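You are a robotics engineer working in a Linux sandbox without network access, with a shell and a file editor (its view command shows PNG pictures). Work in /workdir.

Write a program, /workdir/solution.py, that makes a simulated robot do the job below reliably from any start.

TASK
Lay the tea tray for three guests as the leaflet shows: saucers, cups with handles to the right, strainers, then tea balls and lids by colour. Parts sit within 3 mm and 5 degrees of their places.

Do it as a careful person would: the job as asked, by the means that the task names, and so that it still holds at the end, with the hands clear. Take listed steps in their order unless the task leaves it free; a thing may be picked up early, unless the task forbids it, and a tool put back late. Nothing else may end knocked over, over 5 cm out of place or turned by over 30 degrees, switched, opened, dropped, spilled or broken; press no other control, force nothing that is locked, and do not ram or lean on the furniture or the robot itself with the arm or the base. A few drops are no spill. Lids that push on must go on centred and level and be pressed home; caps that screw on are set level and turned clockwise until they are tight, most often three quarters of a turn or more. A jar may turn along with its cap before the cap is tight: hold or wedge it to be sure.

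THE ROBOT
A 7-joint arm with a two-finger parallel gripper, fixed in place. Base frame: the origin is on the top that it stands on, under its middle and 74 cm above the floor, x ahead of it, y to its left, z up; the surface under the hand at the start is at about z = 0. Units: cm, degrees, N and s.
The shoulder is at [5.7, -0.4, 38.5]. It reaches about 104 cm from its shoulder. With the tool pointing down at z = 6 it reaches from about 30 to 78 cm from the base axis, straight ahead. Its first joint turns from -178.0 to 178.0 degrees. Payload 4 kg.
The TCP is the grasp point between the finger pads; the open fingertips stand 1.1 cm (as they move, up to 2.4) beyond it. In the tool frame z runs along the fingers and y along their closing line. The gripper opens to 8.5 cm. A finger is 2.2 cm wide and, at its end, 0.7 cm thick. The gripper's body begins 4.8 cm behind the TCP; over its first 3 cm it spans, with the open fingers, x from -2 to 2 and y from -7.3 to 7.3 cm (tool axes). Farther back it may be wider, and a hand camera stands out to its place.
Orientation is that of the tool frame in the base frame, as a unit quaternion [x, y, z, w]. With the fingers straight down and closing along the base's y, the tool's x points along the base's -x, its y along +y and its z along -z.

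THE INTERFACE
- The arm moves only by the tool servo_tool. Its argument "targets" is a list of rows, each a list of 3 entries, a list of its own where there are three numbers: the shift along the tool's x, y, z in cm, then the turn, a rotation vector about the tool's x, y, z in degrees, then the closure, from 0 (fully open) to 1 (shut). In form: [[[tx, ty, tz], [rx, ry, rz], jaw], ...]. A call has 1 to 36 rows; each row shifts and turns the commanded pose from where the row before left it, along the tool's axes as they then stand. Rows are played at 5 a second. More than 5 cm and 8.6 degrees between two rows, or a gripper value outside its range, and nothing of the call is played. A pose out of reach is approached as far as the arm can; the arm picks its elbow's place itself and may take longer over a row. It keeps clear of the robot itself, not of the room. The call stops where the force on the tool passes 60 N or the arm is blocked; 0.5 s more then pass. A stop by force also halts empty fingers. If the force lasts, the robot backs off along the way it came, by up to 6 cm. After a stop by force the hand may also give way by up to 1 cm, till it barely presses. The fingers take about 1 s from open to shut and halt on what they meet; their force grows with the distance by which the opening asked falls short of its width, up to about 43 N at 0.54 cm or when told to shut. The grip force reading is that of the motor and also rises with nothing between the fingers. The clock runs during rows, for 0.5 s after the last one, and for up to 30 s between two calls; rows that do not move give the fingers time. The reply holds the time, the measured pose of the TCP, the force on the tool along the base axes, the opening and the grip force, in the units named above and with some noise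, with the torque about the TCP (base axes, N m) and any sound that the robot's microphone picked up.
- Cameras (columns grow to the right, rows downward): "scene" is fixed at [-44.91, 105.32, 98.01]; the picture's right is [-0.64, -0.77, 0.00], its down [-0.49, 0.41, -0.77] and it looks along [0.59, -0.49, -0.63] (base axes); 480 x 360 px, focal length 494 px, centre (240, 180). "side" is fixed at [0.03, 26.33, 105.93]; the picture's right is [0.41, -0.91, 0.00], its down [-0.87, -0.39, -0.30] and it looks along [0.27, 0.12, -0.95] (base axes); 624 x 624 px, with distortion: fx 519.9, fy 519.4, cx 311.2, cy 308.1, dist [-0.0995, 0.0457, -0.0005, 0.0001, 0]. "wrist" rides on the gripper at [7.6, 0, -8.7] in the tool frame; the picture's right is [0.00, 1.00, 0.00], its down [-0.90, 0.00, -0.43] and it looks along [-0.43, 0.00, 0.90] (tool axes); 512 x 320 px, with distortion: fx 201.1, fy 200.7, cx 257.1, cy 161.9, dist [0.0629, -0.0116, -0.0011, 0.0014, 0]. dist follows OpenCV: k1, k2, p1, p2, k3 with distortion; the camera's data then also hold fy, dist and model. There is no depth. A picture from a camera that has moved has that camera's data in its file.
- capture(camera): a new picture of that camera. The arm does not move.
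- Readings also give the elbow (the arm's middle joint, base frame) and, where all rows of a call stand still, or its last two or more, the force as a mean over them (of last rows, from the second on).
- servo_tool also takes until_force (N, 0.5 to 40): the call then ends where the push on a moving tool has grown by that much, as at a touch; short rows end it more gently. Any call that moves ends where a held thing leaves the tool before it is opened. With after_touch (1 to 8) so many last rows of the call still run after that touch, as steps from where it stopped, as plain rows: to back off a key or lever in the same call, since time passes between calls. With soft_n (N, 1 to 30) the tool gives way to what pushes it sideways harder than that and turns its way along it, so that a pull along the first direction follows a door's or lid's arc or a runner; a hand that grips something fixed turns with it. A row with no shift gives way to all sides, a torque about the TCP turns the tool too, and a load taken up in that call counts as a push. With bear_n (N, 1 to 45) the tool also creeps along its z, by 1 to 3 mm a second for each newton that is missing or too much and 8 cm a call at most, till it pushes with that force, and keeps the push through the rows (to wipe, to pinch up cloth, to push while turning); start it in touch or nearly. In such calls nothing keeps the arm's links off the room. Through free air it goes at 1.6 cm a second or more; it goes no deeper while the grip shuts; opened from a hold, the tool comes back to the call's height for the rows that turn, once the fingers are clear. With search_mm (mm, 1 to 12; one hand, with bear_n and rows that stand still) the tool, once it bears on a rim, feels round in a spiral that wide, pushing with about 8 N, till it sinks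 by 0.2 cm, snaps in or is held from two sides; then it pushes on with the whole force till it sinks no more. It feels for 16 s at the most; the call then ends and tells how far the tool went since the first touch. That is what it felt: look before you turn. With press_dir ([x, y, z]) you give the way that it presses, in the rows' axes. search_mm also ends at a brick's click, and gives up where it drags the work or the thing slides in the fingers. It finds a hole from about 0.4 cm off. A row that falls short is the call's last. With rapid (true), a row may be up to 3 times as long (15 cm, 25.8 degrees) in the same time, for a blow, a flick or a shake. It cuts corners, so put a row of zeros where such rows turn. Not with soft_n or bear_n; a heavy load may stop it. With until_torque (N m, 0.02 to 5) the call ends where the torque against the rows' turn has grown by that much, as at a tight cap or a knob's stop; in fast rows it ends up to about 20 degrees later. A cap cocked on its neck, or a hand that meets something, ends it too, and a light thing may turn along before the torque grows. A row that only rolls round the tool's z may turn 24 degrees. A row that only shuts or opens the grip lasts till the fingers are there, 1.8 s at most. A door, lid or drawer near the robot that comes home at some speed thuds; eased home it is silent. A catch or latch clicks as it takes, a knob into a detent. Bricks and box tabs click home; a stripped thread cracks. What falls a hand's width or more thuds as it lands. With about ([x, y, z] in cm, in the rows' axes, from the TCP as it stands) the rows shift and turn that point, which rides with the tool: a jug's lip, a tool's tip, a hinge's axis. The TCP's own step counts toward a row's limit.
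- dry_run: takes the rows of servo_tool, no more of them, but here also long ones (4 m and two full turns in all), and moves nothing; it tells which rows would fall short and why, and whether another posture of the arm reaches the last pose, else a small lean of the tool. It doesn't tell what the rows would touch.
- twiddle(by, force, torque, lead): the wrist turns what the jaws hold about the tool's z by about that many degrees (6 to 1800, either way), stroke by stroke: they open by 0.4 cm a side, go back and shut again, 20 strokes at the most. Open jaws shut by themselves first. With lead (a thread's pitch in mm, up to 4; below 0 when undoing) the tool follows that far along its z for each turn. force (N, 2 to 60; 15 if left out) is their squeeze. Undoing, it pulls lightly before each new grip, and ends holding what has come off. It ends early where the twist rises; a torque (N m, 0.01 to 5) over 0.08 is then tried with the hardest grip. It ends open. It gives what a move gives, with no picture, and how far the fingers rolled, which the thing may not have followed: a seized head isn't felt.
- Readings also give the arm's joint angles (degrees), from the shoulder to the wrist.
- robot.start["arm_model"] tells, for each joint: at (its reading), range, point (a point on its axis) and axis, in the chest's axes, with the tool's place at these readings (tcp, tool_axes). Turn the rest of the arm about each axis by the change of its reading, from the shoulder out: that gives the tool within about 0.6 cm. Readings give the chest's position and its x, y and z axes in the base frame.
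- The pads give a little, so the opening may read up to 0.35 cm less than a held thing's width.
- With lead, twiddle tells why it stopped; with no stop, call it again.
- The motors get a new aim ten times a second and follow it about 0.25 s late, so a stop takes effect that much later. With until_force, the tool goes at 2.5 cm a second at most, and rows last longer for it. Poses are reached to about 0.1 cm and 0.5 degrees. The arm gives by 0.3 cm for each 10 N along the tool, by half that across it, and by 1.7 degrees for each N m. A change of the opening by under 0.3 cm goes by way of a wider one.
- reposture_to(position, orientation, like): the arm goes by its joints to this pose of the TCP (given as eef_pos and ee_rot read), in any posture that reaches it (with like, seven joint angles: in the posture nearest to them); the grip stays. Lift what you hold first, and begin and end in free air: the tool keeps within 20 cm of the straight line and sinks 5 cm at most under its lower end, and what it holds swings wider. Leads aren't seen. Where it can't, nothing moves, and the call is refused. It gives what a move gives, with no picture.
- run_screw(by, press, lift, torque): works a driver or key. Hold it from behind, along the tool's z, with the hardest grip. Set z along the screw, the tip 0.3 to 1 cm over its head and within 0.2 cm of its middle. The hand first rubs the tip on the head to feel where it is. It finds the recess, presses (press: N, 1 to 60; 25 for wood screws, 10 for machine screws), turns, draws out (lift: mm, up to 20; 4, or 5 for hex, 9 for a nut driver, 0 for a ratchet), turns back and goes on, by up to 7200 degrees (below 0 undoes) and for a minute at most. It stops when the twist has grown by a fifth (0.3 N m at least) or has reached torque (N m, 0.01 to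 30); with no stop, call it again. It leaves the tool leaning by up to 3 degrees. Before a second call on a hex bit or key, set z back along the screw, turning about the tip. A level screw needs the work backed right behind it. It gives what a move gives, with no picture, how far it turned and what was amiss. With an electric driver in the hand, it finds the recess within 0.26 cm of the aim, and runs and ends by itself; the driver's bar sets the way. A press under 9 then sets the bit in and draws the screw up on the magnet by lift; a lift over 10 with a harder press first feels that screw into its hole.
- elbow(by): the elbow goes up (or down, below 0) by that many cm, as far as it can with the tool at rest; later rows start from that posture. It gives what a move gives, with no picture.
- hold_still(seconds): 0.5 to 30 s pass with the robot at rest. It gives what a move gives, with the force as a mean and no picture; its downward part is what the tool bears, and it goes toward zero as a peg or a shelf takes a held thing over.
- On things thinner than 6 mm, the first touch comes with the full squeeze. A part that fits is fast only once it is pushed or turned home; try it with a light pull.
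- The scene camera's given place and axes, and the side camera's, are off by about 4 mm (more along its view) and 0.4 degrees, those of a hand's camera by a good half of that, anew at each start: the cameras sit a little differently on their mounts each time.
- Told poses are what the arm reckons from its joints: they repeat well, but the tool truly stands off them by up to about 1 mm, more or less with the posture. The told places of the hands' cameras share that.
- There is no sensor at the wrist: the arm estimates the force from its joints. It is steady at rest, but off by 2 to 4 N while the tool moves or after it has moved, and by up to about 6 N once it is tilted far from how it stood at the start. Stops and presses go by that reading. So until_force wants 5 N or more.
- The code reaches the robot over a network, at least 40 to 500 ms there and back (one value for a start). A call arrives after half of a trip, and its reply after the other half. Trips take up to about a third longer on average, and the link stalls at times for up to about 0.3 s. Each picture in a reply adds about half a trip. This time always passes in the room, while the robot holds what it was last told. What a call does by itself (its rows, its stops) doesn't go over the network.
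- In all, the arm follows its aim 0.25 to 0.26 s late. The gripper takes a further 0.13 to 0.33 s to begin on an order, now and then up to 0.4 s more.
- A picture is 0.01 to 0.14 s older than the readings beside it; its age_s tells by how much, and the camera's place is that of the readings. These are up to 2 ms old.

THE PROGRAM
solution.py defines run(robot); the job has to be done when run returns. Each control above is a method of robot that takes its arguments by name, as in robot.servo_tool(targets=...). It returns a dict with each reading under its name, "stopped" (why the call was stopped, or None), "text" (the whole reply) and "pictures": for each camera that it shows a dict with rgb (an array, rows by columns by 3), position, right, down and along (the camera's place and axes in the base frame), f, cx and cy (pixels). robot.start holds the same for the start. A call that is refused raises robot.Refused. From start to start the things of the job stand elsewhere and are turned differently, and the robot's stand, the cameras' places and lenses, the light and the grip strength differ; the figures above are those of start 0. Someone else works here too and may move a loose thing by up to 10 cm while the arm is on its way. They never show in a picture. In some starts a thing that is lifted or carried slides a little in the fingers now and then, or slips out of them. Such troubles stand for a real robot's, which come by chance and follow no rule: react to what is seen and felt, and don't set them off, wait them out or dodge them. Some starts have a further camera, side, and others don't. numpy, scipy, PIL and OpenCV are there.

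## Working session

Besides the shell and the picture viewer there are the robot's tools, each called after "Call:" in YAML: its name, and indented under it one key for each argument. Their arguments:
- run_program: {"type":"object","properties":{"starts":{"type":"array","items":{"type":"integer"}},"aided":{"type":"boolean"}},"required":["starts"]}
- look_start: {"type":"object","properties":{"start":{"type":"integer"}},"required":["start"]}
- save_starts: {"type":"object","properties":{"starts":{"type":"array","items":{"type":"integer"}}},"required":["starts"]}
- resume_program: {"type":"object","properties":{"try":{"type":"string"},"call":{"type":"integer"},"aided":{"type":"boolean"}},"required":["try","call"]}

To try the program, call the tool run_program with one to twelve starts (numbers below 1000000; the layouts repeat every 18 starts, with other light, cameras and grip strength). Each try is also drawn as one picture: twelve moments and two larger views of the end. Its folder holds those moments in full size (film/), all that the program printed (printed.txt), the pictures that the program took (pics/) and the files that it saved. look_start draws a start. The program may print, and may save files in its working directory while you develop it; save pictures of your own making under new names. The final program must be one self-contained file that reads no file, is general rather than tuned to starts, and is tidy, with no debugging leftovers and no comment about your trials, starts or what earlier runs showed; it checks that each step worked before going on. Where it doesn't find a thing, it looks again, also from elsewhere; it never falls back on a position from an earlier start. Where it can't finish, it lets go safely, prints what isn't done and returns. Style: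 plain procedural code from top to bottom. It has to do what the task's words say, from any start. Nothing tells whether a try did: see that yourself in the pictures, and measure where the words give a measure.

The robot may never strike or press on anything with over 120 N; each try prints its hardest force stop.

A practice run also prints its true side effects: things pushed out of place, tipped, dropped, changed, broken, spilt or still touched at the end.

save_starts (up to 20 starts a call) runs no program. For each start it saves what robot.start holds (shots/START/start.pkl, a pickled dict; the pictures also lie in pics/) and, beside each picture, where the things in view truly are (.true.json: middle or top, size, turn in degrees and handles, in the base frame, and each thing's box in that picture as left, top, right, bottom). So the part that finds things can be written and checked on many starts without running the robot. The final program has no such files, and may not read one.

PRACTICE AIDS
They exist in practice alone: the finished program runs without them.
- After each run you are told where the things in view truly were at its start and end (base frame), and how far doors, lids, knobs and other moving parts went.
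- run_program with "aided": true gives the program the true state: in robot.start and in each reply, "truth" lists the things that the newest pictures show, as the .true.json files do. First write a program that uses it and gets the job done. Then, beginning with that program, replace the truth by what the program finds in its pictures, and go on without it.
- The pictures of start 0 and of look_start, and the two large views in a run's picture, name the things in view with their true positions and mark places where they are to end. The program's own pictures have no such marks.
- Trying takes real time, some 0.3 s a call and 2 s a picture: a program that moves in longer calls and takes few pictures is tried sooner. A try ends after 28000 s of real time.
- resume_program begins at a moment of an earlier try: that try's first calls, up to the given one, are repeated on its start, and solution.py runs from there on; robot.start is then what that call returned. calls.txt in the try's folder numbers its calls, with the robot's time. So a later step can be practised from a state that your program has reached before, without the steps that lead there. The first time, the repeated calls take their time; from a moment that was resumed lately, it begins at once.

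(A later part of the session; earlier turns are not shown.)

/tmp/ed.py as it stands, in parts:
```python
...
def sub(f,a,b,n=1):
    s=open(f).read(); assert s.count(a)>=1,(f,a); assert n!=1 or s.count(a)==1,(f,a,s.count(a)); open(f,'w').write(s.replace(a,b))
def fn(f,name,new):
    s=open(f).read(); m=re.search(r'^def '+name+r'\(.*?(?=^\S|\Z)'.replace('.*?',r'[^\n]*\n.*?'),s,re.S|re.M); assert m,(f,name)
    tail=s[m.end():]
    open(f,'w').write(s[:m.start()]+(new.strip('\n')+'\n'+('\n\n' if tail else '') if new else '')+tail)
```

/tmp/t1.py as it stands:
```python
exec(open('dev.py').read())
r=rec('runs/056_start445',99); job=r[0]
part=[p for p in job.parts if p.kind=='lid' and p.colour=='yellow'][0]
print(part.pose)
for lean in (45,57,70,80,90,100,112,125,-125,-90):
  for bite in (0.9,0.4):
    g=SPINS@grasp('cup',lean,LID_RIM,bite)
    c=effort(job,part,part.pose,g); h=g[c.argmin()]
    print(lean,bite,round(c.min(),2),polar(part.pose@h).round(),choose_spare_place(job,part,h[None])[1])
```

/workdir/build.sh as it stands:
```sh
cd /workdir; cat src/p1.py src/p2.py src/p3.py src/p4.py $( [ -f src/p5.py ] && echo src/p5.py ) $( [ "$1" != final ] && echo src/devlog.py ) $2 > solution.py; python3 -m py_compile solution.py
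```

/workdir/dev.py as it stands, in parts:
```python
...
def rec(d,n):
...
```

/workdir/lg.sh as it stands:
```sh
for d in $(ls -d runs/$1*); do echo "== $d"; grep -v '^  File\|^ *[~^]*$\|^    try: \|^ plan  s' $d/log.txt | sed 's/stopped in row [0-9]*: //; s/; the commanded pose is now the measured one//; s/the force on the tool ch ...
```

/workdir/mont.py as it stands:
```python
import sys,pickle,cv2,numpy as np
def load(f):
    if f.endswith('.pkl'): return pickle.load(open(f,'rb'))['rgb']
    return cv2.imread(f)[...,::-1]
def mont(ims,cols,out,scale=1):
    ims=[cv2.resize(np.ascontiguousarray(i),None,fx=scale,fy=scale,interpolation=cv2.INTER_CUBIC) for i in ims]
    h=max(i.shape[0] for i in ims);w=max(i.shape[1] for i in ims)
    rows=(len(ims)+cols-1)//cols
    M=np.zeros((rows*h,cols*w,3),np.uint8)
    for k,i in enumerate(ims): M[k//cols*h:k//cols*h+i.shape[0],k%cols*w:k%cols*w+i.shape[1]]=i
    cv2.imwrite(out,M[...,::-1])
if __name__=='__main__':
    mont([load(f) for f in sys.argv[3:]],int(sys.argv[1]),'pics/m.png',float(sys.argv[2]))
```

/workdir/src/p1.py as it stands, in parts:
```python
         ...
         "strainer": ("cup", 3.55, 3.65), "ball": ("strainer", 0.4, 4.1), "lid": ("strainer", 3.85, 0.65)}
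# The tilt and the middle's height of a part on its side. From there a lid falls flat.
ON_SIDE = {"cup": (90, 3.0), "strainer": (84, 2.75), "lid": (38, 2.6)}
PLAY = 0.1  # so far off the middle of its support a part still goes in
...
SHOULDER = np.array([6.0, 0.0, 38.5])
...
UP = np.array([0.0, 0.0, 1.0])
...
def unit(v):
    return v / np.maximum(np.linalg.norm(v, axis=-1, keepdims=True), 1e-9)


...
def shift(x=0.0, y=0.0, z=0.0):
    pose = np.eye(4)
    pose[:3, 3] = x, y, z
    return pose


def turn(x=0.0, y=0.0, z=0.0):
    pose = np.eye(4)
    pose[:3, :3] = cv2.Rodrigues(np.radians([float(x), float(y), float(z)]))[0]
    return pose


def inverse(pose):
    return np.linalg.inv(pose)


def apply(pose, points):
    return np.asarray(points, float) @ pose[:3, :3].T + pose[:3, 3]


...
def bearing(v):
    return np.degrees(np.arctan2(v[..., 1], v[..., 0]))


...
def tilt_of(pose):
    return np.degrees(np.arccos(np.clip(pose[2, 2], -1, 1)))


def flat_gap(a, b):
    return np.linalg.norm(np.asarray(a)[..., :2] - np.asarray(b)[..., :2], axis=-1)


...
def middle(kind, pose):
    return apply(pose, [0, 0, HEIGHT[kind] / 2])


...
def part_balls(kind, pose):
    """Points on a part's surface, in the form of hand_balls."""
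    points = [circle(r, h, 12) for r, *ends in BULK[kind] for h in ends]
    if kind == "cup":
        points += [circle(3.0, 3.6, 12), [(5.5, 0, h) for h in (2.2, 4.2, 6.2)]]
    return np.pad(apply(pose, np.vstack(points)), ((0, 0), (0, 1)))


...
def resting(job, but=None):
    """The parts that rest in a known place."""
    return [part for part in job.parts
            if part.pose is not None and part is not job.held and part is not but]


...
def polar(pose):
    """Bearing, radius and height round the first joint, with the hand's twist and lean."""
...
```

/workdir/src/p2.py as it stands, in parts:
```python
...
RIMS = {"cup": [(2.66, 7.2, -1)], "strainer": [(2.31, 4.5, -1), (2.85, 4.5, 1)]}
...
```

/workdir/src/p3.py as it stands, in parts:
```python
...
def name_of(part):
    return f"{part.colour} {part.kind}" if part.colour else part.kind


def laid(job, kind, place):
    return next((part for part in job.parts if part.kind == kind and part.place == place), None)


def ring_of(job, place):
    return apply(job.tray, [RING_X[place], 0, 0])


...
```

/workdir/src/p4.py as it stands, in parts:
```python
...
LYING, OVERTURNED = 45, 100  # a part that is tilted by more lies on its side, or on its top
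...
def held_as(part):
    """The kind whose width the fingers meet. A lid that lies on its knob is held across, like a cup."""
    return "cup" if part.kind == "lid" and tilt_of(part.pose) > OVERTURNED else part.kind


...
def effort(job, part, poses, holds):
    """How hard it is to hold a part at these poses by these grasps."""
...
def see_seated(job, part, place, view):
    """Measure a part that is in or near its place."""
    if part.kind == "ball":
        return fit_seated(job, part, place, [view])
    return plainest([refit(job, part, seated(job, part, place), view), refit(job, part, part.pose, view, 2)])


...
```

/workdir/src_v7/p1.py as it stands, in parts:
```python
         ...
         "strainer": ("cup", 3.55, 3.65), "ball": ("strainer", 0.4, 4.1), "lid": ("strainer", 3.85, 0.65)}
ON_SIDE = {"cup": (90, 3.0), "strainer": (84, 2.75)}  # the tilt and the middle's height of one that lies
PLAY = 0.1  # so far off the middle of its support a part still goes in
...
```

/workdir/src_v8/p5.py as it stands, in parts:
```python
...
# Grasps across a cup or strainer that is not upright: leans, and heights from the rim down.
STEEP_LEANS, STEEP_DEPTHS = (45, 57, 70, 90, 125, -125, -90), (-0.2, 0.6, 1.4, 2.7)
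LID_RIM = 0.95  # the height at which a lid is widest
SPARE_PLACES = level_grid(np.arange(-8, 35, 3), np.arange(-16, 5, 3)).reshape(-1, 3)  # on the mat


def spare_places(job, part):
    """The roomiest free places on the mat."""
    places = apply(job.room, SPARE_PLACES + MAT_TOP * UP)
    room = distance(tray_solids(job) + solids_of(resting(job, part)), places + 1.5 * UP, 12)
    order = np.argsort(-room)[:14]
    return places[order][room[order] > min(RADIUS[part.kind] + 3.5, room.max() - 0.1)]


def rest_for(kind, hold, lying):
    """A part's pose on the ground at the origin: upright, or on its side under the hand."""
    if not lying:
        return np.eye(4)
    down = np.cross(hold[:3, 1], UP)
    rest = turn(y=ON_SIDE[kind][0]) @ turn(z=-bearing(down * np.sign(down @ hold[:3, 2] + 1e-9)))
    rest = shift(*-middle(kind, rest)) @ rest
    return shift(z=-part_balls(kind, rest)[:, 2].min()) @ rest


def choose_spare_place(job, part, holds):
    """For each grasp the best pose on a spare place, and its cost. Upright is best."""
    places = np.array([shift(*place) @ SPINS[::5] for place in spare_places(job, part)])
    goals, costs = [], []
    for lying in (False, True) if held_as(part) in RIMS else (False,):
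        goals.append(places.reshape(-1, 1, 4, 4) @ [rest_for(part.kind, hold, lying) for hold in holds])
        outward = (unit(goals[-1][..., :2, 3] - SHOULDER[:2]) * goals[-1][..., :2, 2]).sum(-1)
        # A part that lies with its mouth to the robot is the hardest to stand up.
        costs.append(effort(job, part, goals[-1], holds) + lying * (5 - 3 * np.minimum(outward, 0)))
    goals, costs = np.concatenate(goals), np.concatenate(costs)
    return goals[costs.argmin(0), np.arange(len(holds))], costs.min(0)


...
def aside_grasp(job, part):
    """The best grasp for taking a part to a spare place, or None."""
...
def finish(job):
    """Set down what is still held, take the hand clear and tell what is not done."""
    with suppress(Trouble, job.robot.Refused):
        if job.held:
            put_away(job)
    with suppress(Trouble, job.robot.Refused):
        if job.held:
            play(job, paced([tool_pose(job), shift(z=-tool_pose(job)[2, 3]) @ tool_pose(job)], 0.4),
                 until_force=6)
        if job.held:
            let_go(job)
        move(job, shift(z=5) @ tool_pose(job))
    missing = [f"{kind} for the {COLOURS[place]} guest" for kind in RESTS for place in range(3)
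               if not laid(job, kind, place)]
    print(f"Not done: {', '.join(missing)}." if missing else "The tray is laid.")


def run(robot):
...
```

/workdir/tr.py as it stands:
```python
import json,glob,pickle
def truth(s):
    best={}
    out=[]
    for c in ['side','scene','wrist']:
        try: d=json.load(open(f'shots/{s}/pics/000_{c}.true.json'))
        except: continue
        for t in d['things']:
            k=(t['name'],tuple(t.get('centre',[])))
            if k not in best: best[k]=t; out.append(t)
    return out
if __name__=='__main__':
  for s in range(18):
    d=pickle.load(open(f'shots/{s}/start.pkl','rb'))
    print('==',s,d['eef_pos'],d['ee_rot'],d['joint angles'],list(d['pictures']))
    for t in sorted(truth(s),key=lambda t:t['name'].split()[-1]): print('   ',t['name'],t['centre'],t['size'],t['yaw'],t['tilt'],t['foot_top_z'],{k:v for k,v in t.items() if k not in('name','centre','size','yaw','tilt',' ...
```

```bash
cd /workdir && python3 - <<'E'
exec(open('/tmp/ed.py').read())
sub('src/p1.py','''# The tilt and the middle's height of a part on its side. From there a lid falls flat.
ON_SIDE = {"cup": (90, 3.0), "strainer": (84, 2.75), "lid": (38, 2.6)}''','''ON_SIDE = {"cup": (90, 3.0), "strainer": (84, 2.75)}  # the tilt and the middle's height''')
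sub('src/p5.py','''LID_RIM = 0.95  # the height at which a lid is widest
''','''LID_RIM = 0.95  # the height at which a lid is widest
# Tilts for setting a part down, the best first. A lid falls flat from its second and lies on its
# knob at its third.
SPARE_TILTS = {"cup": (0, 90), "strainer": (0, 84), "lid": (0, 38, 136)}
''')
fn('src/p5.py','rest_for','''
def rest_for(kind, hold, tilt):
    """A part's pose on the ground at the origin: upright, or so tilted with the hand above it."""
    if not tilt:
        return np.eye(4)
    down = np.cross(hold[:3, 1], UP)
    rest = turn(y=tilt) @ turn(z=-bearing(down * np.sign(down @ hold[:3, 2] + 1e-9)))
    rest = shift(*-middle(kind, rest)) @ rest
    return shift(z=-part_balls(kind, rest)[:, 2].min()) @ rest
''')
sub('src/p5.py','''    for lying in (False, True) if held_as(part) in RIMS else (False,):
        goals.append(places.reshape(-1, 1, 4, 4) @ [rest_for(part.kind, hold, lying) for hold in holds])''','''    for rank, tilt in enumerate(SPARE_TILTS[part.kind] if held_as(part) in RIMS else (0,)):
        goals.append(places.reshape(-1, 1, 4, 4) @ [rest_for(part.kind, hold, tilt) for hold in holds])''')
sub('src/p5.py','lying * (5 - 3','rank * (5 - 3')
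sub('src/p5.py','STEEP_LEANS, STEEP_DEPTHS = (45, 57, 70, 90, 125, -125, -90)','STEEP_LEANS, STEEP_DEPTHS = (45, 57, 70, 90, 108, 125, -125, -90)')
sub('src/p4.py','''    if part.kind == "ball":
        return np.linalg.norm(off) < 1.5''','''    if part.kind == "ball":  # once it is in its strainer, the fingers cannot reach it
        return np.linalg.norm(off) < 1.5''')
sub('src/p5.py','''               if not laid(job, kind, place)]
''','''               if not laid(job, kind, place)]
    missing += [f"centring the {name_of(part)}" for part in resting(job)
                if part.place is not None and flat_gap(part.pose[:3, 3], ring_of(job, part.place)) > 0.5]
''')
E
grep -n "ON_SIDE" src/*.py; cat >> /tmp/t1.py <<'E'
h=aside_grasp(job,part); print(polar(part.pose@h).round()); g,c=choose_spare_place(job,part,h[None]); print(g,c,polar(g[0]@h).round())
part.pose=g[0]; h=aside_grasp(job,part); print(polar(part.pose@h).round()); g,c=choose_spare_place(job,part,h[None]); print(tilt_of(g[0]),c,polar(g[0]@h).round())
E
python3 /tmp/t1.py | tail -9; cat resume.py; grep -n "capture" runs/056_start445/calls.txt | sed -n '91,94p'; head -3 runs/056_start445/calls.txt | cut -c1-200
```

```text
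src/p1.py:29:ON_SIDE = {"cup": (90, 3.0), "strainer": (84, 2.75)}  # the tilt and the middle's height
src/p3.py:259:    tilt, height = ON_SIDE[part.kind]
-90 0.9 50.49 [ 60.  52.   4. 124.  11.  26.] [5.41]
-90 0.4 50.49 [ 60.  52.   5. 124.  11.  26.] [5.34]
[ 60.  51.   5. -60. -10.  -6.]
[[[-0.7  -0.29  0.65 29.31]
  [-0.18  0.95  0.24  8.58]
  [-0.69  0.05 -0.72  3.99]
  [ 0.    0.    0.    1.  ]]] [10.08] [20. 26.  4. -0.  0. 11.]
[20. 26.  4. -0.  0. 11.]
136.0 [10.08] [20. 26.  4. -0.  0. 11.]
# usage: resume.py RUN_startS N [extra.py]: builds solution.py with the state of picture N, prints the call number
import sys,pickle,base64,os,numpy as np
d,n='runs/'+sys.argv[1],int(sys.argv[2])
p=pickle.load(open(f'{d}/v{n:03d}.pkl','rb'))
if os.environ.get('CAL'):
    q=pickle.load(open(os.environ['CAL'],'rb')); p.update({k:q[k] for k in ('mount','told_mount','camera_offset','grey','tray','room','leaflet')})
L=lambda a: None if a is None else np.asarray(a).tolist()
st={k:L(p[k]) for k in ('mount','told_mount','camera_offset','grey','tray','room','grip','leaflet') if k in p}
st['parts']=[(k,c,L(q),h,pl) for (k,c,q,h),pl in zip(p['parts'],p['places'])]
calls=[l.split()[0] for l in open(d+'/calls.txt') if 'capture' in l]
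src='''
ST=%r
HOME=%r
def restore(job):
    job.now=job.robot.hold_still(seconds=0.5)
    for k,v in ST.items():
        if k!='parts': setattr(job,k,None if v is None else np.array(v))
    job.jaw=closure(job.now['finger_gap'])
    for part,(k,c,q,h,pl) in zip(job.parts,ST['parts']):
        part.pose,part.place=None if q is None else np.array(q),pl
        if h: job.held,job.jaw=part,closure(SQUEEZE.get(k,0))
    STATE['job']=job; STATE['truth']=None
    job.sight=look(job)
def survey(job):
    restore(job)
    if 'experiment' in globals(): experiment(job)
_run2=run
def run(robot):
    if 'wrist' not in (robot.start.get('pictures') or {}): robot.start['pictures']=robot.capture(camera='wrist')['pictures']
    robot.start.update(eef_pos=[0,0,0],ee_rot=[0,0,0,1],arm_model=HOME['arm_model']);_run2(robot)
'''%(st,{k:v for k,v in pickle.load(open('shots/0/start.pkl','rb')).items() if k in('arm_model','eef_pos','ee_rot','joint angles')})
open('/tmp/res.py','w').write(src+(open(sys.argv[3]).read() if len(sys.argv)>3 else ''))
os.system('sh build.sh dev /tmp/res.py');print('call',calls[n])
323:323 593.1 s capture
329:329 602.4 s capture
331:331 606.5 s capture
333:333 615.2 s capture
1 7.2 s servo_tool
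2 7.4 s capture
3 12.4 s servo_tool
```

```bash
cd /workdir && cat > /tmp/t2.py <<'E'
exec(open('dev.py').read())
job,v=rec('runs/056_start445',99)
part=[p for p in job.parts if p.kind=='lid' and p.colour=='yellow'][0]
h=aside_grasp(job,part)
pl=spare_places(job,part); print(apply(inverse(job.room),pl).round())
for place in pl[::4]:
    row=[]
    for a in range(0,360,45):
        part.pose=shift(*place)@turn(z=a)@rest_for('lid',h,136)
        out=(unit(part.pose[:2,3]-SHOULDER[:2])*part.pose[:2,2]).sum()
        e=effort(job,part,part.pose,h[None])[0]
        h2=aside_grasp(job,part)
        row.append((round(out,1),round(e,1),None if h2 is None else round(tilt_of(choose_spare_place(job,part,h2[None])[0][0]))))
    print(place.round(),[tuple(map(lambda x: x if x is None else float(x),r)) for r in row])
E
time python3 /tmp/t2.py
```

```text
[[ 28. -16.   1.]
 [ 31. -16.   1.]
 [ 22. -16.   1.]
 [ 34. -16.   1.]
 [ 25. -16.   1.]
 [ 28. -13.   1.]
 [ 34. -13.   1.]
 [ 31. -13.   1.]
 [ 31.  -7.   1.]
 [ 31. -10.   1.]
 [ 34. -10.   1.]
 [ 34.  -7.   1.]
 [ 28. -10.   1.]
 [ 31.  -1.   1.]]
[21. 12.  1.] [(0.5, 50.4, 136.0), (0.7, 50.3, 136.0), (0.4, 50.5, 136.0), (-0.1, 50.9, 136.0), (-0.6, 52.1, 136.0), (-0.7, 52.9, None), (-0.5, 51.7, 38.0), (0.0, 50.7, 38.0)]
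[21. 15.  1.] [(0.5, 0.3, 136.0), (0.7, 0.1, 136.0), (0.5, 0.3, 136.0), (-0.0, 50.6, 136.0), (-0.5, 51.7, 136.0), (-0.7, 52.8, None), (-0.5, 51.7, 38.0), (-0.0, 50.6, 38.0)]
[30.  9.  1.] [(0.6, 0.1, 136.0), (0.6, 0.1, 136.0), (0.2, 0.2, 38.0), (-0.3, 50.7, 38.0), (-0.7, 51.9, 136.0), (-0.6, 51.8, 136.0), (-0.3, 50.6, 38.0), (0.3, 0.2, 136.0)]
[27. 12.  1.] [(0.6, 0.1, 136.0), (0.7, 0.1, 136.0), (0.3, 0.2, 136.0), (-0.2, 50.6, 38.0), (-0.6, 51.9, 136.0), (-0.7, 52.2, 136.0), (-0.4, 51.0, 38.0), (0.2, 0.3, 38.0)]
real	0m5.396s
user	0m4.922s
sys	0m0.059s
```

```bash
cd /workdir && python3 - <<'E'
exec(open('/tmp/ed.py').read())
sub('src/p5.py','''        # A part that lies with its mouth to the robot is the hardest to stand up.
        costs.append(effort(job, part, goals[-1], holds) + rank * (5 - 3 * np.minimum(outward, 0)))''','''        # A part that lies with its mouth to the robot is the hardest to stand up.
        mouth_in = np.maximum(outward if tilt > OVERTURNED else -outward, 0)
        costs.append(effort(job, part, goals[-1], holds) + rank * (5 + 3 * mouth_in))''')
E
python3 /tmp/t1.py | tail -7
```

```text
[ 60.  51.   5. -60.   5.   3.]
[[[-0.3   0.89  0.35 26.83]
  [ 0.66  0.46 -0.6  13.  ]
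  [-0.69  0.05 -0.72  3.99]
  [ 0.    0.    0.    1.  ]]] [10.21] [ 29.  25.   4. -89.  28.   0.]
[ 29.  25.   4. -89.  46.   1.]
38.00000000000001 [5.17] [ 18.  31.   4. -58. -44. -27.]
```

```bash
cd /workdir && python3 resume.py 056_start445 99
```

```text
call 345
```

Call:
resume_program:
  try: "056_start445"
  call: 345
  aided: true

```text
start 445: the program ran to its end; ended at 921 s after 145 calls; force stops 0; side effects: none; picture: runs/057_start445/film.png
truly, at the start (base frame, cm): bamboo tea tray middle [37.8, 40.0, 2.4], turned -90.0 degrees; saucer middle [41.8, 75.0, 1.9], turned -90.0 degrees; yellow tea cup middle [31.3, 5.2, 4.5], turned -90.0 degrees; tea strainer middle [29.8, 16.8, 3.2], turned 84.0 degrees; yellow tea ball middle [22.7, 61.7, 2.2], turned -56.0 degrees; yellow cup lid middle [25.8, 38.4, 2.6], turned 55.0 degrees; saucer middle [29.3, 75.0, 1.9], turned -90.0 degrees; red tea cup middle [42.1, 17.9, 4.5], turned -173.0 degrees; tea strainer middle [22.3, 19.0, 3.2], turned -90.0 degrees; red tea ball middle [16.1, 65.4, 2.2], turned 148.0 degrees; red cup lid middle [8.0, 38.2, 1.7], turned -68.0 degrees; saucer middle [40.3, 63.5, 1.9], turned -90.0 degrees; green tea cup middle [42.3, 5.2, 4.5], turned -90.0 degrees; tea strainer middle [22.8, 4.5, 3.2], turned 86.0 degrees; green tea ball middle [31.1, 64.9, 2.2], turned -79.0 degrees; green cup lid middle [23.2, 51.4, 2.6], turned 147.0 degrees
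truly, at the end (base frame, cm): bamboo tea tray middle [37.9, 40.0, 2.4], turned -90.0 degrees; saucer middle [37.6, 29.6, 2.5], turned -151.0 degrees; yellow tea cup middle [37.7, 49.2, 5.9], turned -89.0 degrees; tea strainer middle [37.6, 50.6, 8.1], turned 137.0 degrees; yellow tea ball middle [37.6, 50.5, 7.6], turned -75.0 degrees; yellow cup lid middle [37.6, 50.6, 11.4], turned -16.0 degrees; saucer middle [37.7, 40.1, 2.5], turned -160.0 degrees; red tea cup middle [37.6, 38.9, 5.9], turned -90.0 degrees; tea strainer middle [37.6, 40.1, 8.1], turned 175.0 degrees; red tea ball middle [37.6, 40.1, 7.6], turned 120.0 degrees; red cup lid middle [37.6, 40.1, 11.4], turned -105.0 degrees; saucer middle [37.6, 50.5, 2.5], turned -157.0 degrees; green tea cup middle [37.7, 28.3, 5.9], turned -89.0 degrees; tea strainer middle [37.6, 29.6, 8.1], turned 82.0 degrees; green tea ball middle [37.6, 29.6, 7.6], turned -103.0 degrees; green cup lid middle [37.5, 29.5, 11.4], turned 118.0 degrees
Looking again: the yellow lid is not turned as it was.
The tray is laid.
```

```bash
cd /workdir && sh lg.sh 057 | cut -c1-180 | head -40; cp -r src src_v9; sh build.sh final; awk 'length>110{print FILENAME": "FNR}' solution.py; grep -n "#" solution.py | grep -v "^[0-9]*:# ---" | cut -c1-150 | tail -42
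```

```text
== runs/057_start445
 follow v2 s0.94/1.51 [37.59 40.07] -89.94 [-0. 0.02]
 review lost [] v2 li0.64/1.7
ASIDE yellow lid
HOVER yellow lid [30.9 44.3 4. ] polar [ 60. 51. 5. -60. 5. 3.] t 670.5 [ 62 34 18 96 -13 51 -98]
 refit yellow lid v3 s0.85/1.00 d [-0.08 0.1 0.04] err [-0.18 0.08 -0.02] tilt 114.8/115
 held v4 0.24 d [-0.6 -0.02 0.51] [-0. 0. 0.] err [-0.8 0.08 -0.42] tilt 114.8/115 gap 5.96 32.4
 PUTAWAY yellow lid
 spare [26.83 13. 3.99] tilt 136 cost [10.18] [ 27. 25. 4. -87. 28. 1.]
 held v5 0.76 d [-0. 0.02 -0. ] [-0. 0. 0.] err [-0.45 0.83 -0.08] tilt 136.2/137 gap 5.96 32.6
 touch -0.43 [0.3, 0.9, 1.8] [ 27. 25. 4. -87. 28. 1.]
 follow v7 s0.95/0.55 [37.59 40.07] -89.94 [0. 0.]
 found [] v7
 review lost [] v7 li0.57/2.0
 found [] v7
ASIDE yellow lid
HOVER yellow lid [26.9 13. 3.6] polar [ 29. 25. 4. -89. 46. 1.] t 713.4 [ 0 24 -30 121 16 51 -11]
 refit yellow lid v8 s0.77/1.00 d [ 0.08 -0.43 0.26] err [-0.3 0.34 0.09] tilt 136.1/136
 held v9 0.77 d [-0.02 -0.05 0. ] [-0. -0. -0.] err [-0.26 0.39 0.28] tilt 136.3/136 gap 5.92 32.0
 PUTAWAY yellow lid
 spare [35.62 9.67 2.74] tilt 38 cost [5.16] [ 18. 31. 4. -58. -44. -27.]
 held v10 0.88 d [0.25 0.04 0. ] [ 0. -0. -0.] err [ 0.04 0.03 -0.18] tilt 38.6/38 gap 5.92 32.2
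 touch -0.84 [0.6, 1.5, 1.8] [ 19. 31. 3. -59. -45. -27.]
 follow v12 s0.93/0.68 [37.59 40.07] -89.94 [0. 0.]
 found [] v12
 review lost [] v12 li0.40/2.0
 found [] v12
HOVER yellow lid [35.6 9.7 1.9] polar [14. 32. 6. -6. 30. 10.] t 773.6 [ -2 8 -30 119 5 54 14]
 refit yellow lid v13 s0.34/1.00 d [ 0.54 -0.05 -0.38] err [ 1.8 -1.15 0.28] tilt 37.5/0
!! hover: the yellow lid is not turned as it was [-26 51 -20 111 -12 42 28]
 follow v15 s0.91/0.29 [37.59 40.07] -89.94 [0. 0.]
 found [] v15
 review lost [] v15 
 found [] v15
 follow v17 s0.95/1.65 [37.6 40.05] -89.92 [ 0.01 -0.02]
 review lost [] v17 st0.69/1.6
 found [] v17
HOVER yellow lid [34.9 10.2 0.9] polar [19. 31. 5. -0. -0. -0.] t 799.3 [ 57 33 12 96 -8 51 -103]
 refit yellow lid v18 s0.99/1.00 d [ 0.09 -0.09 0. ] err [-0.07 0.01 0. ] tilt 0.0/0
 held v19 0.99 d [0. 0.01 0.1 ] [ 0. -0. 0.] err [-0.16 -0.01 -0.03] tilt 0.3/0 gap 1.56 32.9
37:# Furniture of the work place as boxes, round the spot where the tray is first seen.
39:FURNITURE = [((-99, -99, -9), (150, 99, 0)),  # table
40:             ((-99, 31.5, 0), (150, 99, 99)),  # wall
41:             ((49.8, -3, 0), (150, 12, 5)), ((49.6, 4.5, 0), (61.5, 10.6, 15.4)),  # conference set
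45:STAND = [((-13, -13.5, 0), (12.5, 21.5, 10.3)), ((1, -5, 0), (11, 5, 44))]  # base frame
49:WRIST_BACK = 31.0  # from the TCP back to the wrist's middle joint
50:REACH = (25.5, 72.3)  # from the shoulder to that joint
51:LENS = np.array([7.57, 0.0, -8.71])  # the wrist camera in the tool frame
53:BARRED = 50  # the cost of a pose that is out of reach or has no room
439:# What the camera sees of a part: convex pieces for its outline, and rims (radius, height,
440:# +1 if the part lies within that circle, -1 if it lies round it).
452:# Each colour's hue window and full strength, in the plane of log(R / G) and log(G / B).
590:        if kind in RIMS and min(steepness, pose[2, 2]) > 0.5:  # a glossy wall mirrors what it stands on
757:# Two circles on or round each part; the first shows more of its colour than the second.
758:# Height, first radius, second radius.
764:# Where the camera looks: x and y from the tray, distance, and its bearing from the tray's x.
771:GOOD = 0.55  # the least score of a fit that is believed
991:    if inside and shows_ball(job, part, found.pose, views):  # down there its edges may be too dark to see
1070:    if kind == "strainer":  # with no colour of its own, it half fits many other things
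1153:# The opening on the way in, and the width that is held.
1156:# The opening that is asked for where the full squeeze would shoot a part out or crush it.
1159:FIRM_GAP = 8.28  # a saucer that reads narrower has begun to slide out
1160:# The height at which the pads meet a part, and how far the fingertips pass that point.
1164:SAUCER_CHORD = 0.9  # a saucer is wider than the hand opens, so it is held this far off its middle
1165:SAUCER_RUN = 1.3  # the fingers come down this much farther out and then slide in
1166:LYING, OVERTURNED = 45, 100  # a part that is tilted by more lies on its side, or on its top
1168:OFF_RING = {"saucer": 0.13, "cup": 0.13, "strainer": 0.14, "lid": 0.15}  # passes at the first try
1181:    if kind == "saucer":  # the lower edge of a leaning finger has to stay off the ground
1236:        there += 0.5 * (np.abs(wrap(SIDES)) > 90)  # the camera does not see the handle
1314:    if len(job.held.failed) > 3:  # a poor grip is better than none
1329:    found.score += 0.1 * (tilt_of(before) > LYING)  # steel on its side mirrors the ground
1341:    part.failed.append(bearing(way[3][:3, 0]))  # until the grip proves to hold
1487:    if part.kind == "ball":  # once it is in its strainer, the fingers cannot reach it
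1504:# Grasps across a cup or strainer that is not upright: leans, and heights from the rim down.
1506:LID_RIM = 0.95  # the height at which a lid is widest
1507:# Tilts for setting a part down, the best first. A lid falls flat from its second and lies on its
1508:# knob at its third.
1510:SPARE_PLACES = level_grid(np.arange(-8, 35, 3), np.arange(-16, 5, 3)).reshape(-1, 3)  # on the mat
1538:        # A part that lies with its mouth to the robot is the hardest to stand up.
1577:        part.pose = part.place = None  # it may not be where it seemed to be
1608:    sound = set()  # where the top of a stack is in its place, so is the rest
1639:    find_parts(job, views)  # a part that has dropped may hide another
```

Call:
run_program:
  starts: [500,501,502,503,504,505,506,507,508]

```text
start 500: the program ran to its end; ended at 2833 s after 708 calls; force stops 0; side effects: none; picture: runs/058_start500/film.png
truly, at the start (base frame, cm): bamboo tea tray middle [37.8, 30.0, 2.4], turned -90.0 degrees; saucer middle [41.8, 65.0, 1.9], turned -90.0 degrees; yellow tea cup middle [25.0, -15.3, 2.3], turned 147.0 degrees; tea strainer middle [33.1, 2.2, 3.2], turned -175.0 degrees; yellow tea ball middle [15.9, 50.1, 2.2], turned 99.0 degrees; yellow cup lid middle [23.8, 25.7, 2.6], turned 95.0 degrees; saucer middle [29.3, 65.0, 1.9], turned -90.0 degrees; red tea cup middle [42.3, 6.2, 4.5], turned -90.0 degrees; tea strainer middle [22.3, 9.0, 3.2], turned -90.0 degrees; red tea ball middle [16.7, 56.4, 2.2], turned 173.0 degrees; red cup lid middle [20.4, 16.8, 2.6], turned -80.0 degrees; saucer middle [40.3, 53.5, 1.9], turned -90.0 degrees; green tea cup middle [48.5, -10.5, 4.5], turned 17.0 degrees; tea strainer middle [23.3, 0.1, 3.2], turned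 110.0 degrees; green tea ball middle [27.0, 56.0, 2.2], turned -97.0 degrees; green cup lid middle [18.3, 37.6, 2.6], turned -180.0 degrees
truly, at the end (base frame, cm): bamboo tea tray middle [37.8, 30.0, 2.4], turned -90.0 degrees; saucer middle [37.7, 19.6, 2.5], turned -154.0 degrees; yellow tea cup middle [40.9, -4.0, 4.5], turned 0.0 degrees; tea strainer middle [37.7, 30.0, 8.1], turned -124.0 degrees; yellow tea ball middle [15.9, 50.1, 2.2], turned 99.0 degrees; yellow cup lid middle [23.8, 25.7, 2.6], turned 95.0 degrees; saucer middle [37.6, 40.4, 2.5], turned -157.0 degrees; red tea cup middle [37.7, 28.7, 5.9], turned -89.0 degrees; tea strainer middle [37.7, 19.6, 8.1], turned -174.0 degrees; red tea ball middle [37.6, 30.1, 7.6], turned 136.0 degrees; red cup lid middle [37.6, 30.1, 11.4], turned -86.0 degrees; saucer middle [37.7, 30.0, 2.5], turned -158.0 degrees; green tea cup middle [37.7, 18.3, 5.9], turned -90.0 degrees; tea strainer middle [23.3, 0.1, 3.2], turned 110.0 degrees; green tea ball middle [37.6, 19.6, 7.6], turned -133.0 degrees; green cup lid middle [37.6, 19.5, 11.4], turned 139.0 degrees
Looking again: the yellow cup is not where it was.
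Looking again: no cup is to be seen.
Looking again: no cup is to be seen.
Looking again: no cup is to be seen.
Looking again: no cup is to be seen.
Looking again: no cup is to be seen.
Looking again: no cup is to be seen.
Looking again: no cup is to be seen.
Looking again: no cup is to be seen.
Looking again: no cup is to be seen.
Looking again: the yellow cup is not where it was.
Not done: cup for the yellow guest, strainer for the yellow guest, ball for the yellow guest, lid for the yellow guest.

start 501: the program ran to its end; ended at 667 s after 359 calls; force stops 0; side effects: none; picture: runs/058_start501/film.png
truly, at the start (base frame, cm): bamboo tea tray middle [37.8, 30.0, 2.4], turned -90.0 degrees; saucer middle [41.8, 65.0, 1.9], turned -90.0 degrees; yellow tea cup middle [24.6, -13.2, 4.0], turned -173.0 degrees; tea strainer middle [34.3, 1.6, 3.2], turned -98.0 degrees; yellow tea ball middle [21.3, 49.0, 2.4], turned -90.0 degrees; yellow cup lid middle [16.6, 30.5, 2.6], turned -142.0 degrees; saucer middle [29.3, 65.0, 1.9], turned -90.0 degrees; red tea cup middle [42.3, 6.2, 4.5], turned -90.0 degrees; tea strainer middle [21.0, 10.0, 3.2], turned 67.0 degrees; red tea ball middle [13.4, 58.3, 1.3], turned -39.0 degrees; red cup lid middle [22.8, 20.0, 2.6], turned -90.0 degrees; saucer middle [40.3, 53.5, 1.9], turned -90.0 degrees; green tea cup middle [46.9, -8.0, 4.5], turned 15.0 degrees; tea strainer middle [21.3, -0.5, 3.2], turned -90.0 degrees; green tea ball middle [24.8, 55.9, 2.2], turned -157.0 degrees; green cup lid middle [22.8, 40.0, 2.6], turned -90.0 degrees
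truly, at the end (base frame, cm): bamboo tea tray middle [37.8, 30.0, 2.4], turned -90.0 degrees; saucer middle [37.6, 19.6, 2.5], turned -152.0 degrees; yellow tea cup middle [37.7, 39.1, 5.9], turned -90.0 degrees; tea strainer middle [37.6, 40.4, 8.1], turned -50.0 degrees; yellow tea ball middle [37.7, 40.5, 7.6], turned -110.0 degrees; yellow cup lid middle [37.7, 40.4, 11.4], turned -164.0 degrees; saucer middle [37.6, 40.4, 2.5], turned -159.0 degrees; red tea cup middle [37.7, 28.7, 5.9], turned -89.0 degrees; tea strainer middle [37.6, 19.6, 8.1], turned 35.0 degrees; red tea ball middle [37.8, 30.0, 7.6], turned -7.0 degrees; red cup lid middle [37.7, 30.0, 11.4], turned -97.0 degrees; saucer middle [37.6, 30.1, 2.5], turned -158.0 degrees; green tea cup middle [37.7, 18.3, 5.9], turned -90.0 degrees; tea strainer middle [37.7, 30.0, 8.1], turned -146.0 degrees; green tea ball middle [37.7, 19.6, 7.6], turned 163.0 degrees; green cup lid middle [37.7, 19.6, 11.4], turned -127.0 degrees
The tray is laid.

start 502: the program ran to its end; ended at 721 s after 344 calls; force stops 0; side effects: none; picture: runs/058_start502/film.png
truly, at the start (base frame, cm): bamboo tea tray middle [37.8, 30.0, 2.4], turned -90.0 degrees; saucer middle [41.8, 65.0, 1.9], turned -90.0 degrees; yellow tea cup middle [31.3, -4.8, 4.5], turned -90.0 degrees; tea strainer middle [32.3, 5.2, 3.2], turned -173.0 degrees; yellow tea ball middle [13.7, 51.4, 1.3], turned -97.0 degrees; yellow cup lid middle [26.1, 23.8, 2.6], turned -2.0 degrees; saucer middle [29.3, 65.0, 1.9], turned -90.0 degrees; red tea cup middle [42.3, 6.2, 4.5], turned -90.0 degrees; tea strainer middle [22.3, 9.0, 3.2], turned -90.0 degrees; red tea ball middle [20.3, 54.0, 2.2], turned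 -158.0 degrees; red cup lid middle [17.6, 19.4, 2.6], turned -43.0 degrees; saucer middle [40.3, 53.5, 1.9], turned -90.0 degrees; green tea cup middle [41.1, -4.9, 4.5], turned 142.0 degrees; tea strainer middle [21.3, -8.5, 3.2], turned -59.0 degrees; green tea ball middle [27.5, 57.4, 2.2], turned -154.0 degrees; green cup lid middle [25.0, 42.8, 2.6], turned 86.0 degrees
truly, at the end (base frame, cm): bamboo tea tray middle [37.8, 30.0, 2.4], turned -90.0 degrees; saucer middle [37.6, 19.6, 2.5], turned -155.0 degrees; yellow tea cup middle [37.7, 39.1, 5.9], turned -89.0 degrees; tea strainer middle [37.7, 40.4, 8.1], turned -133.0 degrees; yellow tea ball middle [37.7, 40.5, 7.6], turned -44.0 degrees; yellow cup lid middle [37.7, 40.4, 11.4], turned 3.0 degrees; saucer middle [37.7, 40.4, 2.5], turned -157.0 degrees; red tea cup middle [37.7, 28.8, 5.9], turned -90.0 degrees; tea strainer middle [37.7, 19.6, 8.1], turned -78.0 degrees; red tea ball middle [37.8, 30.0, 7.6], turned 170.0 degrees; red cup lid middle [37.8, 30.1, 11.4], turned -38.0 degrees; saucer middle [37.7, 30.0, 2.5], turned -159.0 degrees; green tea cup middle [37.7, 18.4, 5.9], turned -89.0 degrees; tea strainer middle [37.7, 30.0, 8.1], turned -32.0 degrees; green tea ball middle [37.7, 19.6, 7.6], turned 171.0 degrees; green cup lid middle [37.7, 19.7, 11.4], turned 50.0 degrees
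The tray is laid.

start 503: the program ran to its end; ended at 671 s after 367 calls; force stops 0; side effects: none; picture: runs/058_start503/film.png
truly, at the start (base frame, cm): bamboo tea tray middle [37.8, 40.0, 2.4], turned -90.0 degrees; saucer middle [41.8, 75.0, 1.9], turned -90.0 degrees; yellow tea cup middle [31.3, 5.2, 4.5], turned -90.0 degrees; tea strainer middle [34.0, 16.8, 3.2], turned -139.0 degrees; yellow tea ball middle [24.3, 62.0, 2.2], turned -169.0 degrees; yellow cup lid middle [13.8, 44.0, 2.2], turned -53.0 degrees; saucer middle [29.3, 75.0, 1.9], turned -90.0 degrees; red tea cup middle [42.3, 16.2, 4.5], turned -90.0 degrees; tea strainer middle [24.5, 19.6, 3.2], turned -5.0 degrees; red tea ball middle [20.3, 67.0, 2.4], turned -90.0 degrees; red cup lid middle [25.1, 30.7, 2.6], turned -139.0 degrees; saucer middle [40.3, 63.5, 1.9], turned -90.0 degrees; green tea cup middle [43.7, 3.8, 4.5], turned -100.0 degrees; tea strainer middle [21.3, 9.5, 3.2], turned -90.0 degrees; green tea ball middle [31.3, 67.3, 2.2], turned 168.0 degrees; green cup lid middle [25.9, 50.6, 2.6], turned -85.0 degrees
truly, at the end (base frame, cm): bamboo tea tray middle [37.9, 40.0, 2.4], turned -90.0 degrees; saucer middle [37.7, 29.6, 2.5], turned -157.0 degrees; yellow tea cup middle [37.7, 49.2, 5.9], turned -91.0 degrees; tea strainer middle [37.7, 50.5, 8.1], turned -114.0 degrees; yellow tea ball middle [37.7, 50.6, 7.6], turned 175.0 degrees; yellow cup lid middle [37.7, 50.5, 11.4], turned -77.0 degrees; saucer middle [37.7, 40.1, 2.5], turned -163.0 degrees; red tea cup middle [37.7, 38.8, 5.9], turned -89.0 degrees; tea strainer middle [37.6, 40.1, 8.1], turned -2.0 degrees; red tea ball middle [37.8, 40.2, 7.6], turned -118.0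 degrees; red cup lid middle [37.7, 40.0, 11.4], turned -146.0 degrees; saucer middle [37.7, 50.4, 2.5], turned 13.0 degrees; green tea cup middle [37.8, 28.4, 5.9], turned -88.0 degrees; tea strainer middle [37.7, 29.7, 8.1], turned -175.0 degrees; green tea ball middle [37.7, 29.7, 7.6], turned 144.0 degrees; green cup lid middle [37.7, 29.7, 11.4], turned -109.0 degrees
Looking again: the red cup is not where it was.
The tray is laid.

start 504: the program ran to its end; ended at 651 s after 355 calls; force stops 0; side effects: none; picture: runs/058_start504/film.png
truly, at the start (base frame, cm): bamboo tea tray middle [37.8, 40.0, 2.4], turned -90.0 degrees; saucer middle [41.8, 75.0, 1.9], turned -90.0 degrees; yellow tea cup middle [31.2, 2.2, 4.5], turned -109.0 degrees; tea strainer middle [29.7, 17.8, 3.2], turned -173.0 degrees; yellow tea ball middle [17.1, 61.4, 2.2], turned -47.0 degrees; yellow cup lid middle [13.5, 39.0, 1.8], turned -24.0 degrees; saucer middle [29.3, 75.0, 1.9], turned -90.0 degrees; red tea cup middle [42.3, 16.2, 4.5], turned -90.0 degrees; tea strainer middle [22.3, 19.0, 3.2], turned -90.0 degrees; red tea ball middle [22.4, 63.3, 2.2], turned 118.0 degrees; red cup lid middle [26.3, 27.2, 2.6], turned -88.0 degrees; saucer middle [40.3, 63.5, 1.9], turned -90.0 degrees; green tea cup middle [55.8, 11.8, 3.6], turned 30.0 degrees; tea strainer middle [21.3, 9.5, 3.2], turned -90.0 degrees; green tea ball middle [29.5, 67.6, 2.2], turned -74.0 degrees; green cup lid middle [22.8, 50.0, 2.6], turned -90.0 degrees
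truly, at the end (base frame, cm): bamboo tea tray middle [37.8, 40.0, 2.4], turned -90.0 degrees; saucer middle [37.6, 29.6, 2.5], turned -155.0 degrees; yellow tea cup middle [37.7, 49.1, 5.9], turned -89.0 degrees; tea strainer middle [37.6, 50.4, 8.1], turned -130.0 degrees; yellow tea ball middle [37.4, 50.4, 7.6], turned -71.0 degrees; yellow cup lid middle [37.7, 50.4, 11.4], turned -48.0 degrees; saucer middle [37.6, 40.1, 2.5], turned -161.0 degrees; red tea cup middle [37.7, 38.7, 5.9], turned -89.0 degrees; tea strainer middle [37.7, 40.0, 8.1], turned -42.0 degrees; red tea ball middle [37.6, 39.9, 7.6], turned 94.0 degrees; red cup lid middle [37.7, 40.0, 11.4], turned -88.0 degrees; saucer middle [37.6, 50.4, 2.5], turned -154.0 degrees; green tea cup middle [37.7, 28.4, 5.9], turned -88.0 degrees; tea strainer middle [37.6, 29.6, 8.1], turned -63.0 degrees; green tea ball middle [37.6, 29.5, 7.6], turned -102.0 degrees; green cup lid middle [37.6, 29.6, 11.4], turned -120.0 degrees
Looking again: stopped in row 1: the held thing left the tool; the commanded pose is now the measured one.
The tray is laid.

start 505: the program ran to its end; ended at 617 s after 363 calls; force stops 0; side effects: none; picture: runs/058_start505/film.png
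truly, at the start (base frame, cm): bamboo tea tray middle [37.8, 40.0, 2.4], turned -90.0 degrees; saucer middle [41.8, 75.0, 1.9], turned -90.0 degrees; yellow tea cup middle [31.1, 4.4, 4.5], turned -6.0 degrees; tea strainer middle [31.1, 18.8, 3.2], turned 171.0 degrees; yellow tea ball middle [11.6, 52.7, 1.3], turned 172.0 degrees; yellow cup lid middle [12.6, 41.1, 1.7], turned 69.0 degrees; saucer middle [29.3, 75.0, 1.9], turned -90.0 degrees; red tea cup middle [42.3, 16.2, 4.5], turned -90.0 degrees; tea strainer middle [22.3, 19.0, 3.2], turned -90.0 degrees; red tea ball middle [11.4, 68.5, 1.3], turned -87.0 degrees; red cup lid middle [14.1, 28.8, 2.2], turned 7.0 degrees; saucer middle [40.3, 63.5, 1.9], turned -90.0 degrees; green tea cup middle [44.0, -0.4, 4.5], turned -23.0 degrees; tea strainer middle [21.3, 9.5, 3.2], turned -90.0 degrees; green tea ball middle [25.7, 61.6, 2.2], turned 101.0 degrees; green cup lid middle [22.8, 50.0, 2.6], turned -90.0 degrees
truly, at the end (base frame, cm): bamboo tea tray middle [37.8, 40.0, 2.4], turned -90.0 degrees; saucer middle [37.7, 29.6, 2.5], turned -155.0 degrees; yellow tea cup middle [37.7, 49.1, 5.9], turned -90.0 degrees; tea strainer middle [37.6, 50.4, 8.1], turned -170.0 degrees; yellow tea ball middle [37.6, 50.3, 7.6], turned 144.0 degrees; yellow cup lid middle [37.6, 50.5, 11.4], turned 43.0 degrees; saucer middle [37.7, 40.0, 2.5], turned -162.0 degrees; red tea cup middle [37.7, 38.7, 5.9], turned -89.0 degrees; tea strainer middle [37.6, 39.9, 8.1], turned -86.0 degrees; red tea ball middle [37.6, 39.9, 7.6], turned -119.0 degrees; red cup lid middle [37.6, 39.8, 11.4], turned -19.0 degrees; saucer middle [37.6, 50.4, 2.5], turned 17.0 degrees; green tea cup middle [37.6, 28.2, 5.9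], turned -91.0 degrees; tea strainer middle [37.7, 29.6, 8.1], turned -7.0 degrees; green tea ball middle [37.6, 29.6, 7.6], turned 73.0 degrees; green cup lid middle [37.7, 29.6, 11.4], turned -119.0 degrees
The tray is laid.

start 506: the program ran to its end; ended at 810 s after 388 calls; force stops 0; side effects: none; picture: runs/058_start506/film.png
truly, at the start (base frame, cm): bamboo tea tray middle [55.0, 1.6, 2.4], turned -135.0 degrees; saucer middle [82.6, 23.5, 1.9], turned -135.0 degrees; yellow tea cup middle [24.4, -19.5, 4.5], turned -3.0 degrees; tea strainer middle [36.7, -11.5, 3.2], turned -73.0 degrees; yellow tea ball middle [52.3, 32.7, 1.3], turned 67.0 degrees; yellow cup lid middle [47.9, 11.5, 2.6], turned -179.0 degrees; saucer middle [73.8, 32.3, 1.9], turned -135.0 degrees; red tea cup middle [41.4, -21.6, 4.5], turned 137.0 degrees; tea strainer middle [29.2, -2.3, 3.2], turned -135.0 degrees; red tea ball middle [62.3, 37.8, 2.2], turned 136.0 degrees; red cup lid middle [34.2, 7.9, 2.6], turned 82.0 degrees; saucer middle [73.4, 16.4, 1.9], turned -135.0 degrees; green tea cup middle [41.0, -36.7, 3.7], turned -133.0 degrees; tea strainer middle [21.8, -8.3, 3.2], turned -135.0 degrees; green tea ball middle [64.9, 24.9, 2.4], turned -135.0 degrees; green cup lid middle [53.7, 19.1, 2.6], turned 112.0 degrees
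truly, at the end (base frame, cm): bamboo tea tray middle [55.1, 1.5, 2.4], turned -135.0 degrees; saucer middle [47.6, -5.7, 2.5], turned 160.0 degrees; yellow tea cup middle [61.5, 8.1, 5.9], turned -134.0 degrees; tea strainer middle [62.4, 9.0, 8.1], turned -46.0 degrees; yellow tea ball middle [62.5, 9.0, 7.6], turned 119.0 degrees; yellow cup lid middle [62.4, 9.0, 11.4], turned 173.0 degrees; saucer middle [55.0, 1.7, 2.5], turned 157.0 degrees; red tea cup middle [54.2, 0.8, 5.9], turned -135.0 degrees; tea strainer middle [55.0, 1.7, 8.1], turned -131.0 degrees; red tea ball middle [55.0, 1.7, 7.6], turned 108.0 degrees; red cup lid middle [54.9, 1.6, 11.4], turned 71.0 degrees; saucer middle [62.3, 9.0, 2.5], turned 168.0 degrees; green tea cup middle [46.7, -6.6, 5.9], turned -134.0 degrees; tea strainer middle [47.7, -5.7, 8.1], turned -155.0 degrees; green tea ball middle [47.7, -5.7, 7.6], turned -167.0 degrees; green cup lid middle [47.6, -5.7, 11.4], turned 83.0 degrees
Looking again: the grip on the saucer has not held.
The tray is laid.

start 507: the program ran to its end; ended at 648 s after 366 calls; force stops 0; side effects: none; picture: runs/058_start507/film.png
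truly, at the start (base frame, cm): bamboo tea tray middle [37.8, 40.0, 2.4], turned -90.0 degrees; saucer middle [41.8, 75.0, 1.9], turned -90.0 degrees; yellow tea cup middle [30.9, 1.1, 4.5], turned -74.0 degrees; tea strainer middle [32.3, 12.0, 3.2], turned 133.0 degrees; yellow tea ball middle [16.2, 58.4, 2.2], turned -178.0 degrees; yellow cup lid middle [8.2, 50.3, 1.7], turned -105.0 degrees; saucer middle [31.0, 75.4, 1.9], turned 83.0 degrees; red tea cup middle [42.3, 16.2, 4.5], turned -90.0 degrees; tea strainer middle [22.3, 19.0, 3.2], turned -90.0 degrees; red tea ball middle [18.9, 63.3, 2.2], turned 81.0 degrees; red cup lid middle [22.5, 32.4, 2.6], turned 175.0 degrees; saucer middle [40.3, 63.5, 1.9], turned -90.0 degrees; green tea cup middle [46.8, 5.5, 4.5], turned 138.0 degrees; tea strainer middle [21.3, 9.5, 3.2], turned -90.0 degrees; green tea ball middle [25.6, 64.8, 2.2], turned 95.0 degrees; green cup lid middle [22.8, 48.4, 2.6], turned -120.0 degrees
truly, at the end (base frame, cm): bamboo tea tray middle [37.8, 40.0, 2.4], turned -90.0 degrees; saucer middle [37.6, 29.6, 2.5], turned -156.0 degrees; yellow tea cup middle [37.7, 49.1, 5.9], turned -89.0 degrees; tea strainer middle [37.6, 50.3, 8.1], turned 160.0 degrees; yellow tea ball middle [37.7, 50.3, 7.6], turned 158.0 degrees; yellow cup lid middle [37.6, 50.4, 11.4], turned -137.0 degrees; saucer middle [37.7, 40.0, 2.5], turned -107.0 degrees; red tea cup middle [37.7, 38.8, 5.9], turned -89.0 degrees; tea strainer middle [37.7, 40.0, 8.1], turned -154.0 degrees; red tea ball middle [37.7, 40.0, 7.6], turned 52.0 degrees; red cup lid middle [37.6, 40.0, 11.4], turned 160.0 degrees; saucer middle [37.7, 50.4, 2.5], turned -154.0 degrees; green tea cup middle [37.7, 28.4,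 5.9], turned -90.0 degrees; tea strainer middle [37.6, 29.5, 8.1], turned -66.0 degrees; green tea ball middle [37.5, 29.6, 7.6], turned 68.0 degrees; green cup lid middle [37.6, 29.5, 11.4], turned -151.0 degrees
Looking again: stopped in row 13: the held thing left the tool; the commanded pose is now the measured one.
The tray is laid.

start 508: the program ran to its end; ended at 650 s after 373 calls; force stops 0; side effects: none; picture: runs/058_start508/film.png
truly, at the start (base frame, cm): bamboo tea tray middle [35.6, 42.4, 2.4], turned -89.0 degrees; saucer middle [38.8, 77.5, 1.9], turned -89.0 degrees; yellow tea cup middle [29.4, 2.4, 4.5], turned -78.0 degrees; tea strainer middle [30.7, 19.7, 3.2], turned -89.0 degrees; yellow tea ball middle [15.5, 60.8, 2.2], turned 160.0 degrees; yellow cup lid middle [17.5, 43.6, 2.6], turned 176.0 degrees; saucer middle [26.3, 77.1, 1.9], turned -89.0 degrees; red tea cup middle [40.7, 18.7, 4.5], turned -89.0 degrees; tea strainer middle [20.7, 21.0, 3.2], turned -89.0 degrees; red tea ball middle [16.5, 65.7, 2.2], turned 22.0 degrees; red cup lid middle [15.3, 35.3, 2.6], turned -86.0 degrees; saucer middle [37.6, 65.9, 1.9], turned -89.0 degrees; green tea cup middle [46.4, 6.3, 4.5], turned 19.0 degrees; tea strainer middle [19.9, 11.5, 3.2], turned -89.0 degrees; green tea ball middle [26.2, 69.4, 2.2], turned 0.0 degrees; green cup lid middle [21.6, 53.6, 2.6], turned 114.0 degrees
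truly, at the end (base frame, cm): bamboo tea tray middle [35.7, 42.4, 2.4], turned -89.0 degrees; saucer middle [35.8, 31.9, 2.5], turned -156.0 degrees; yellow tea cup middle [35.3, 51.5, 5.9], turned -88.0 degrees; tea strainer middle [35.3, 52.7, 8.1], turned -68.0 degrees; yellow tea ball middle [35.2, 52.8, 7.6], turned 140.0 degrees; yellow cup lid middle [35.2, 52.7, 11.4], turned 156.0 degrees; saucer middle [35.5, 42.4, 2.5], turned -165.0 degrees; red tea cup middle [35.6, 41.1, 5.9], turned -88.0 degrees; tea strainer middle [35.5, 42.3, 8.1], turned -81.0 degrees; red tea ball middle [35.5, 42.4, 7.6], turned -2.0 degrees; red cup lid middle [35.5, 42.4, 11.4], turned -107.0 degrees; saucer middle [35.2, 52.7, 2.5], turned -156.0 degrees; green tea cup middle [35.8, 30.6, 5.9], turned -88.0 degrees; tea strainer middle [35.8, 32.0, 8.1], turned -51.0 degrees; green tea ball middle [35.8, 32.1, 7.6], turned -21.0 degrees; green cup lid middle [35.8, 32.0, 11.4], turned 91.0 degrees
The tray is laid.
```

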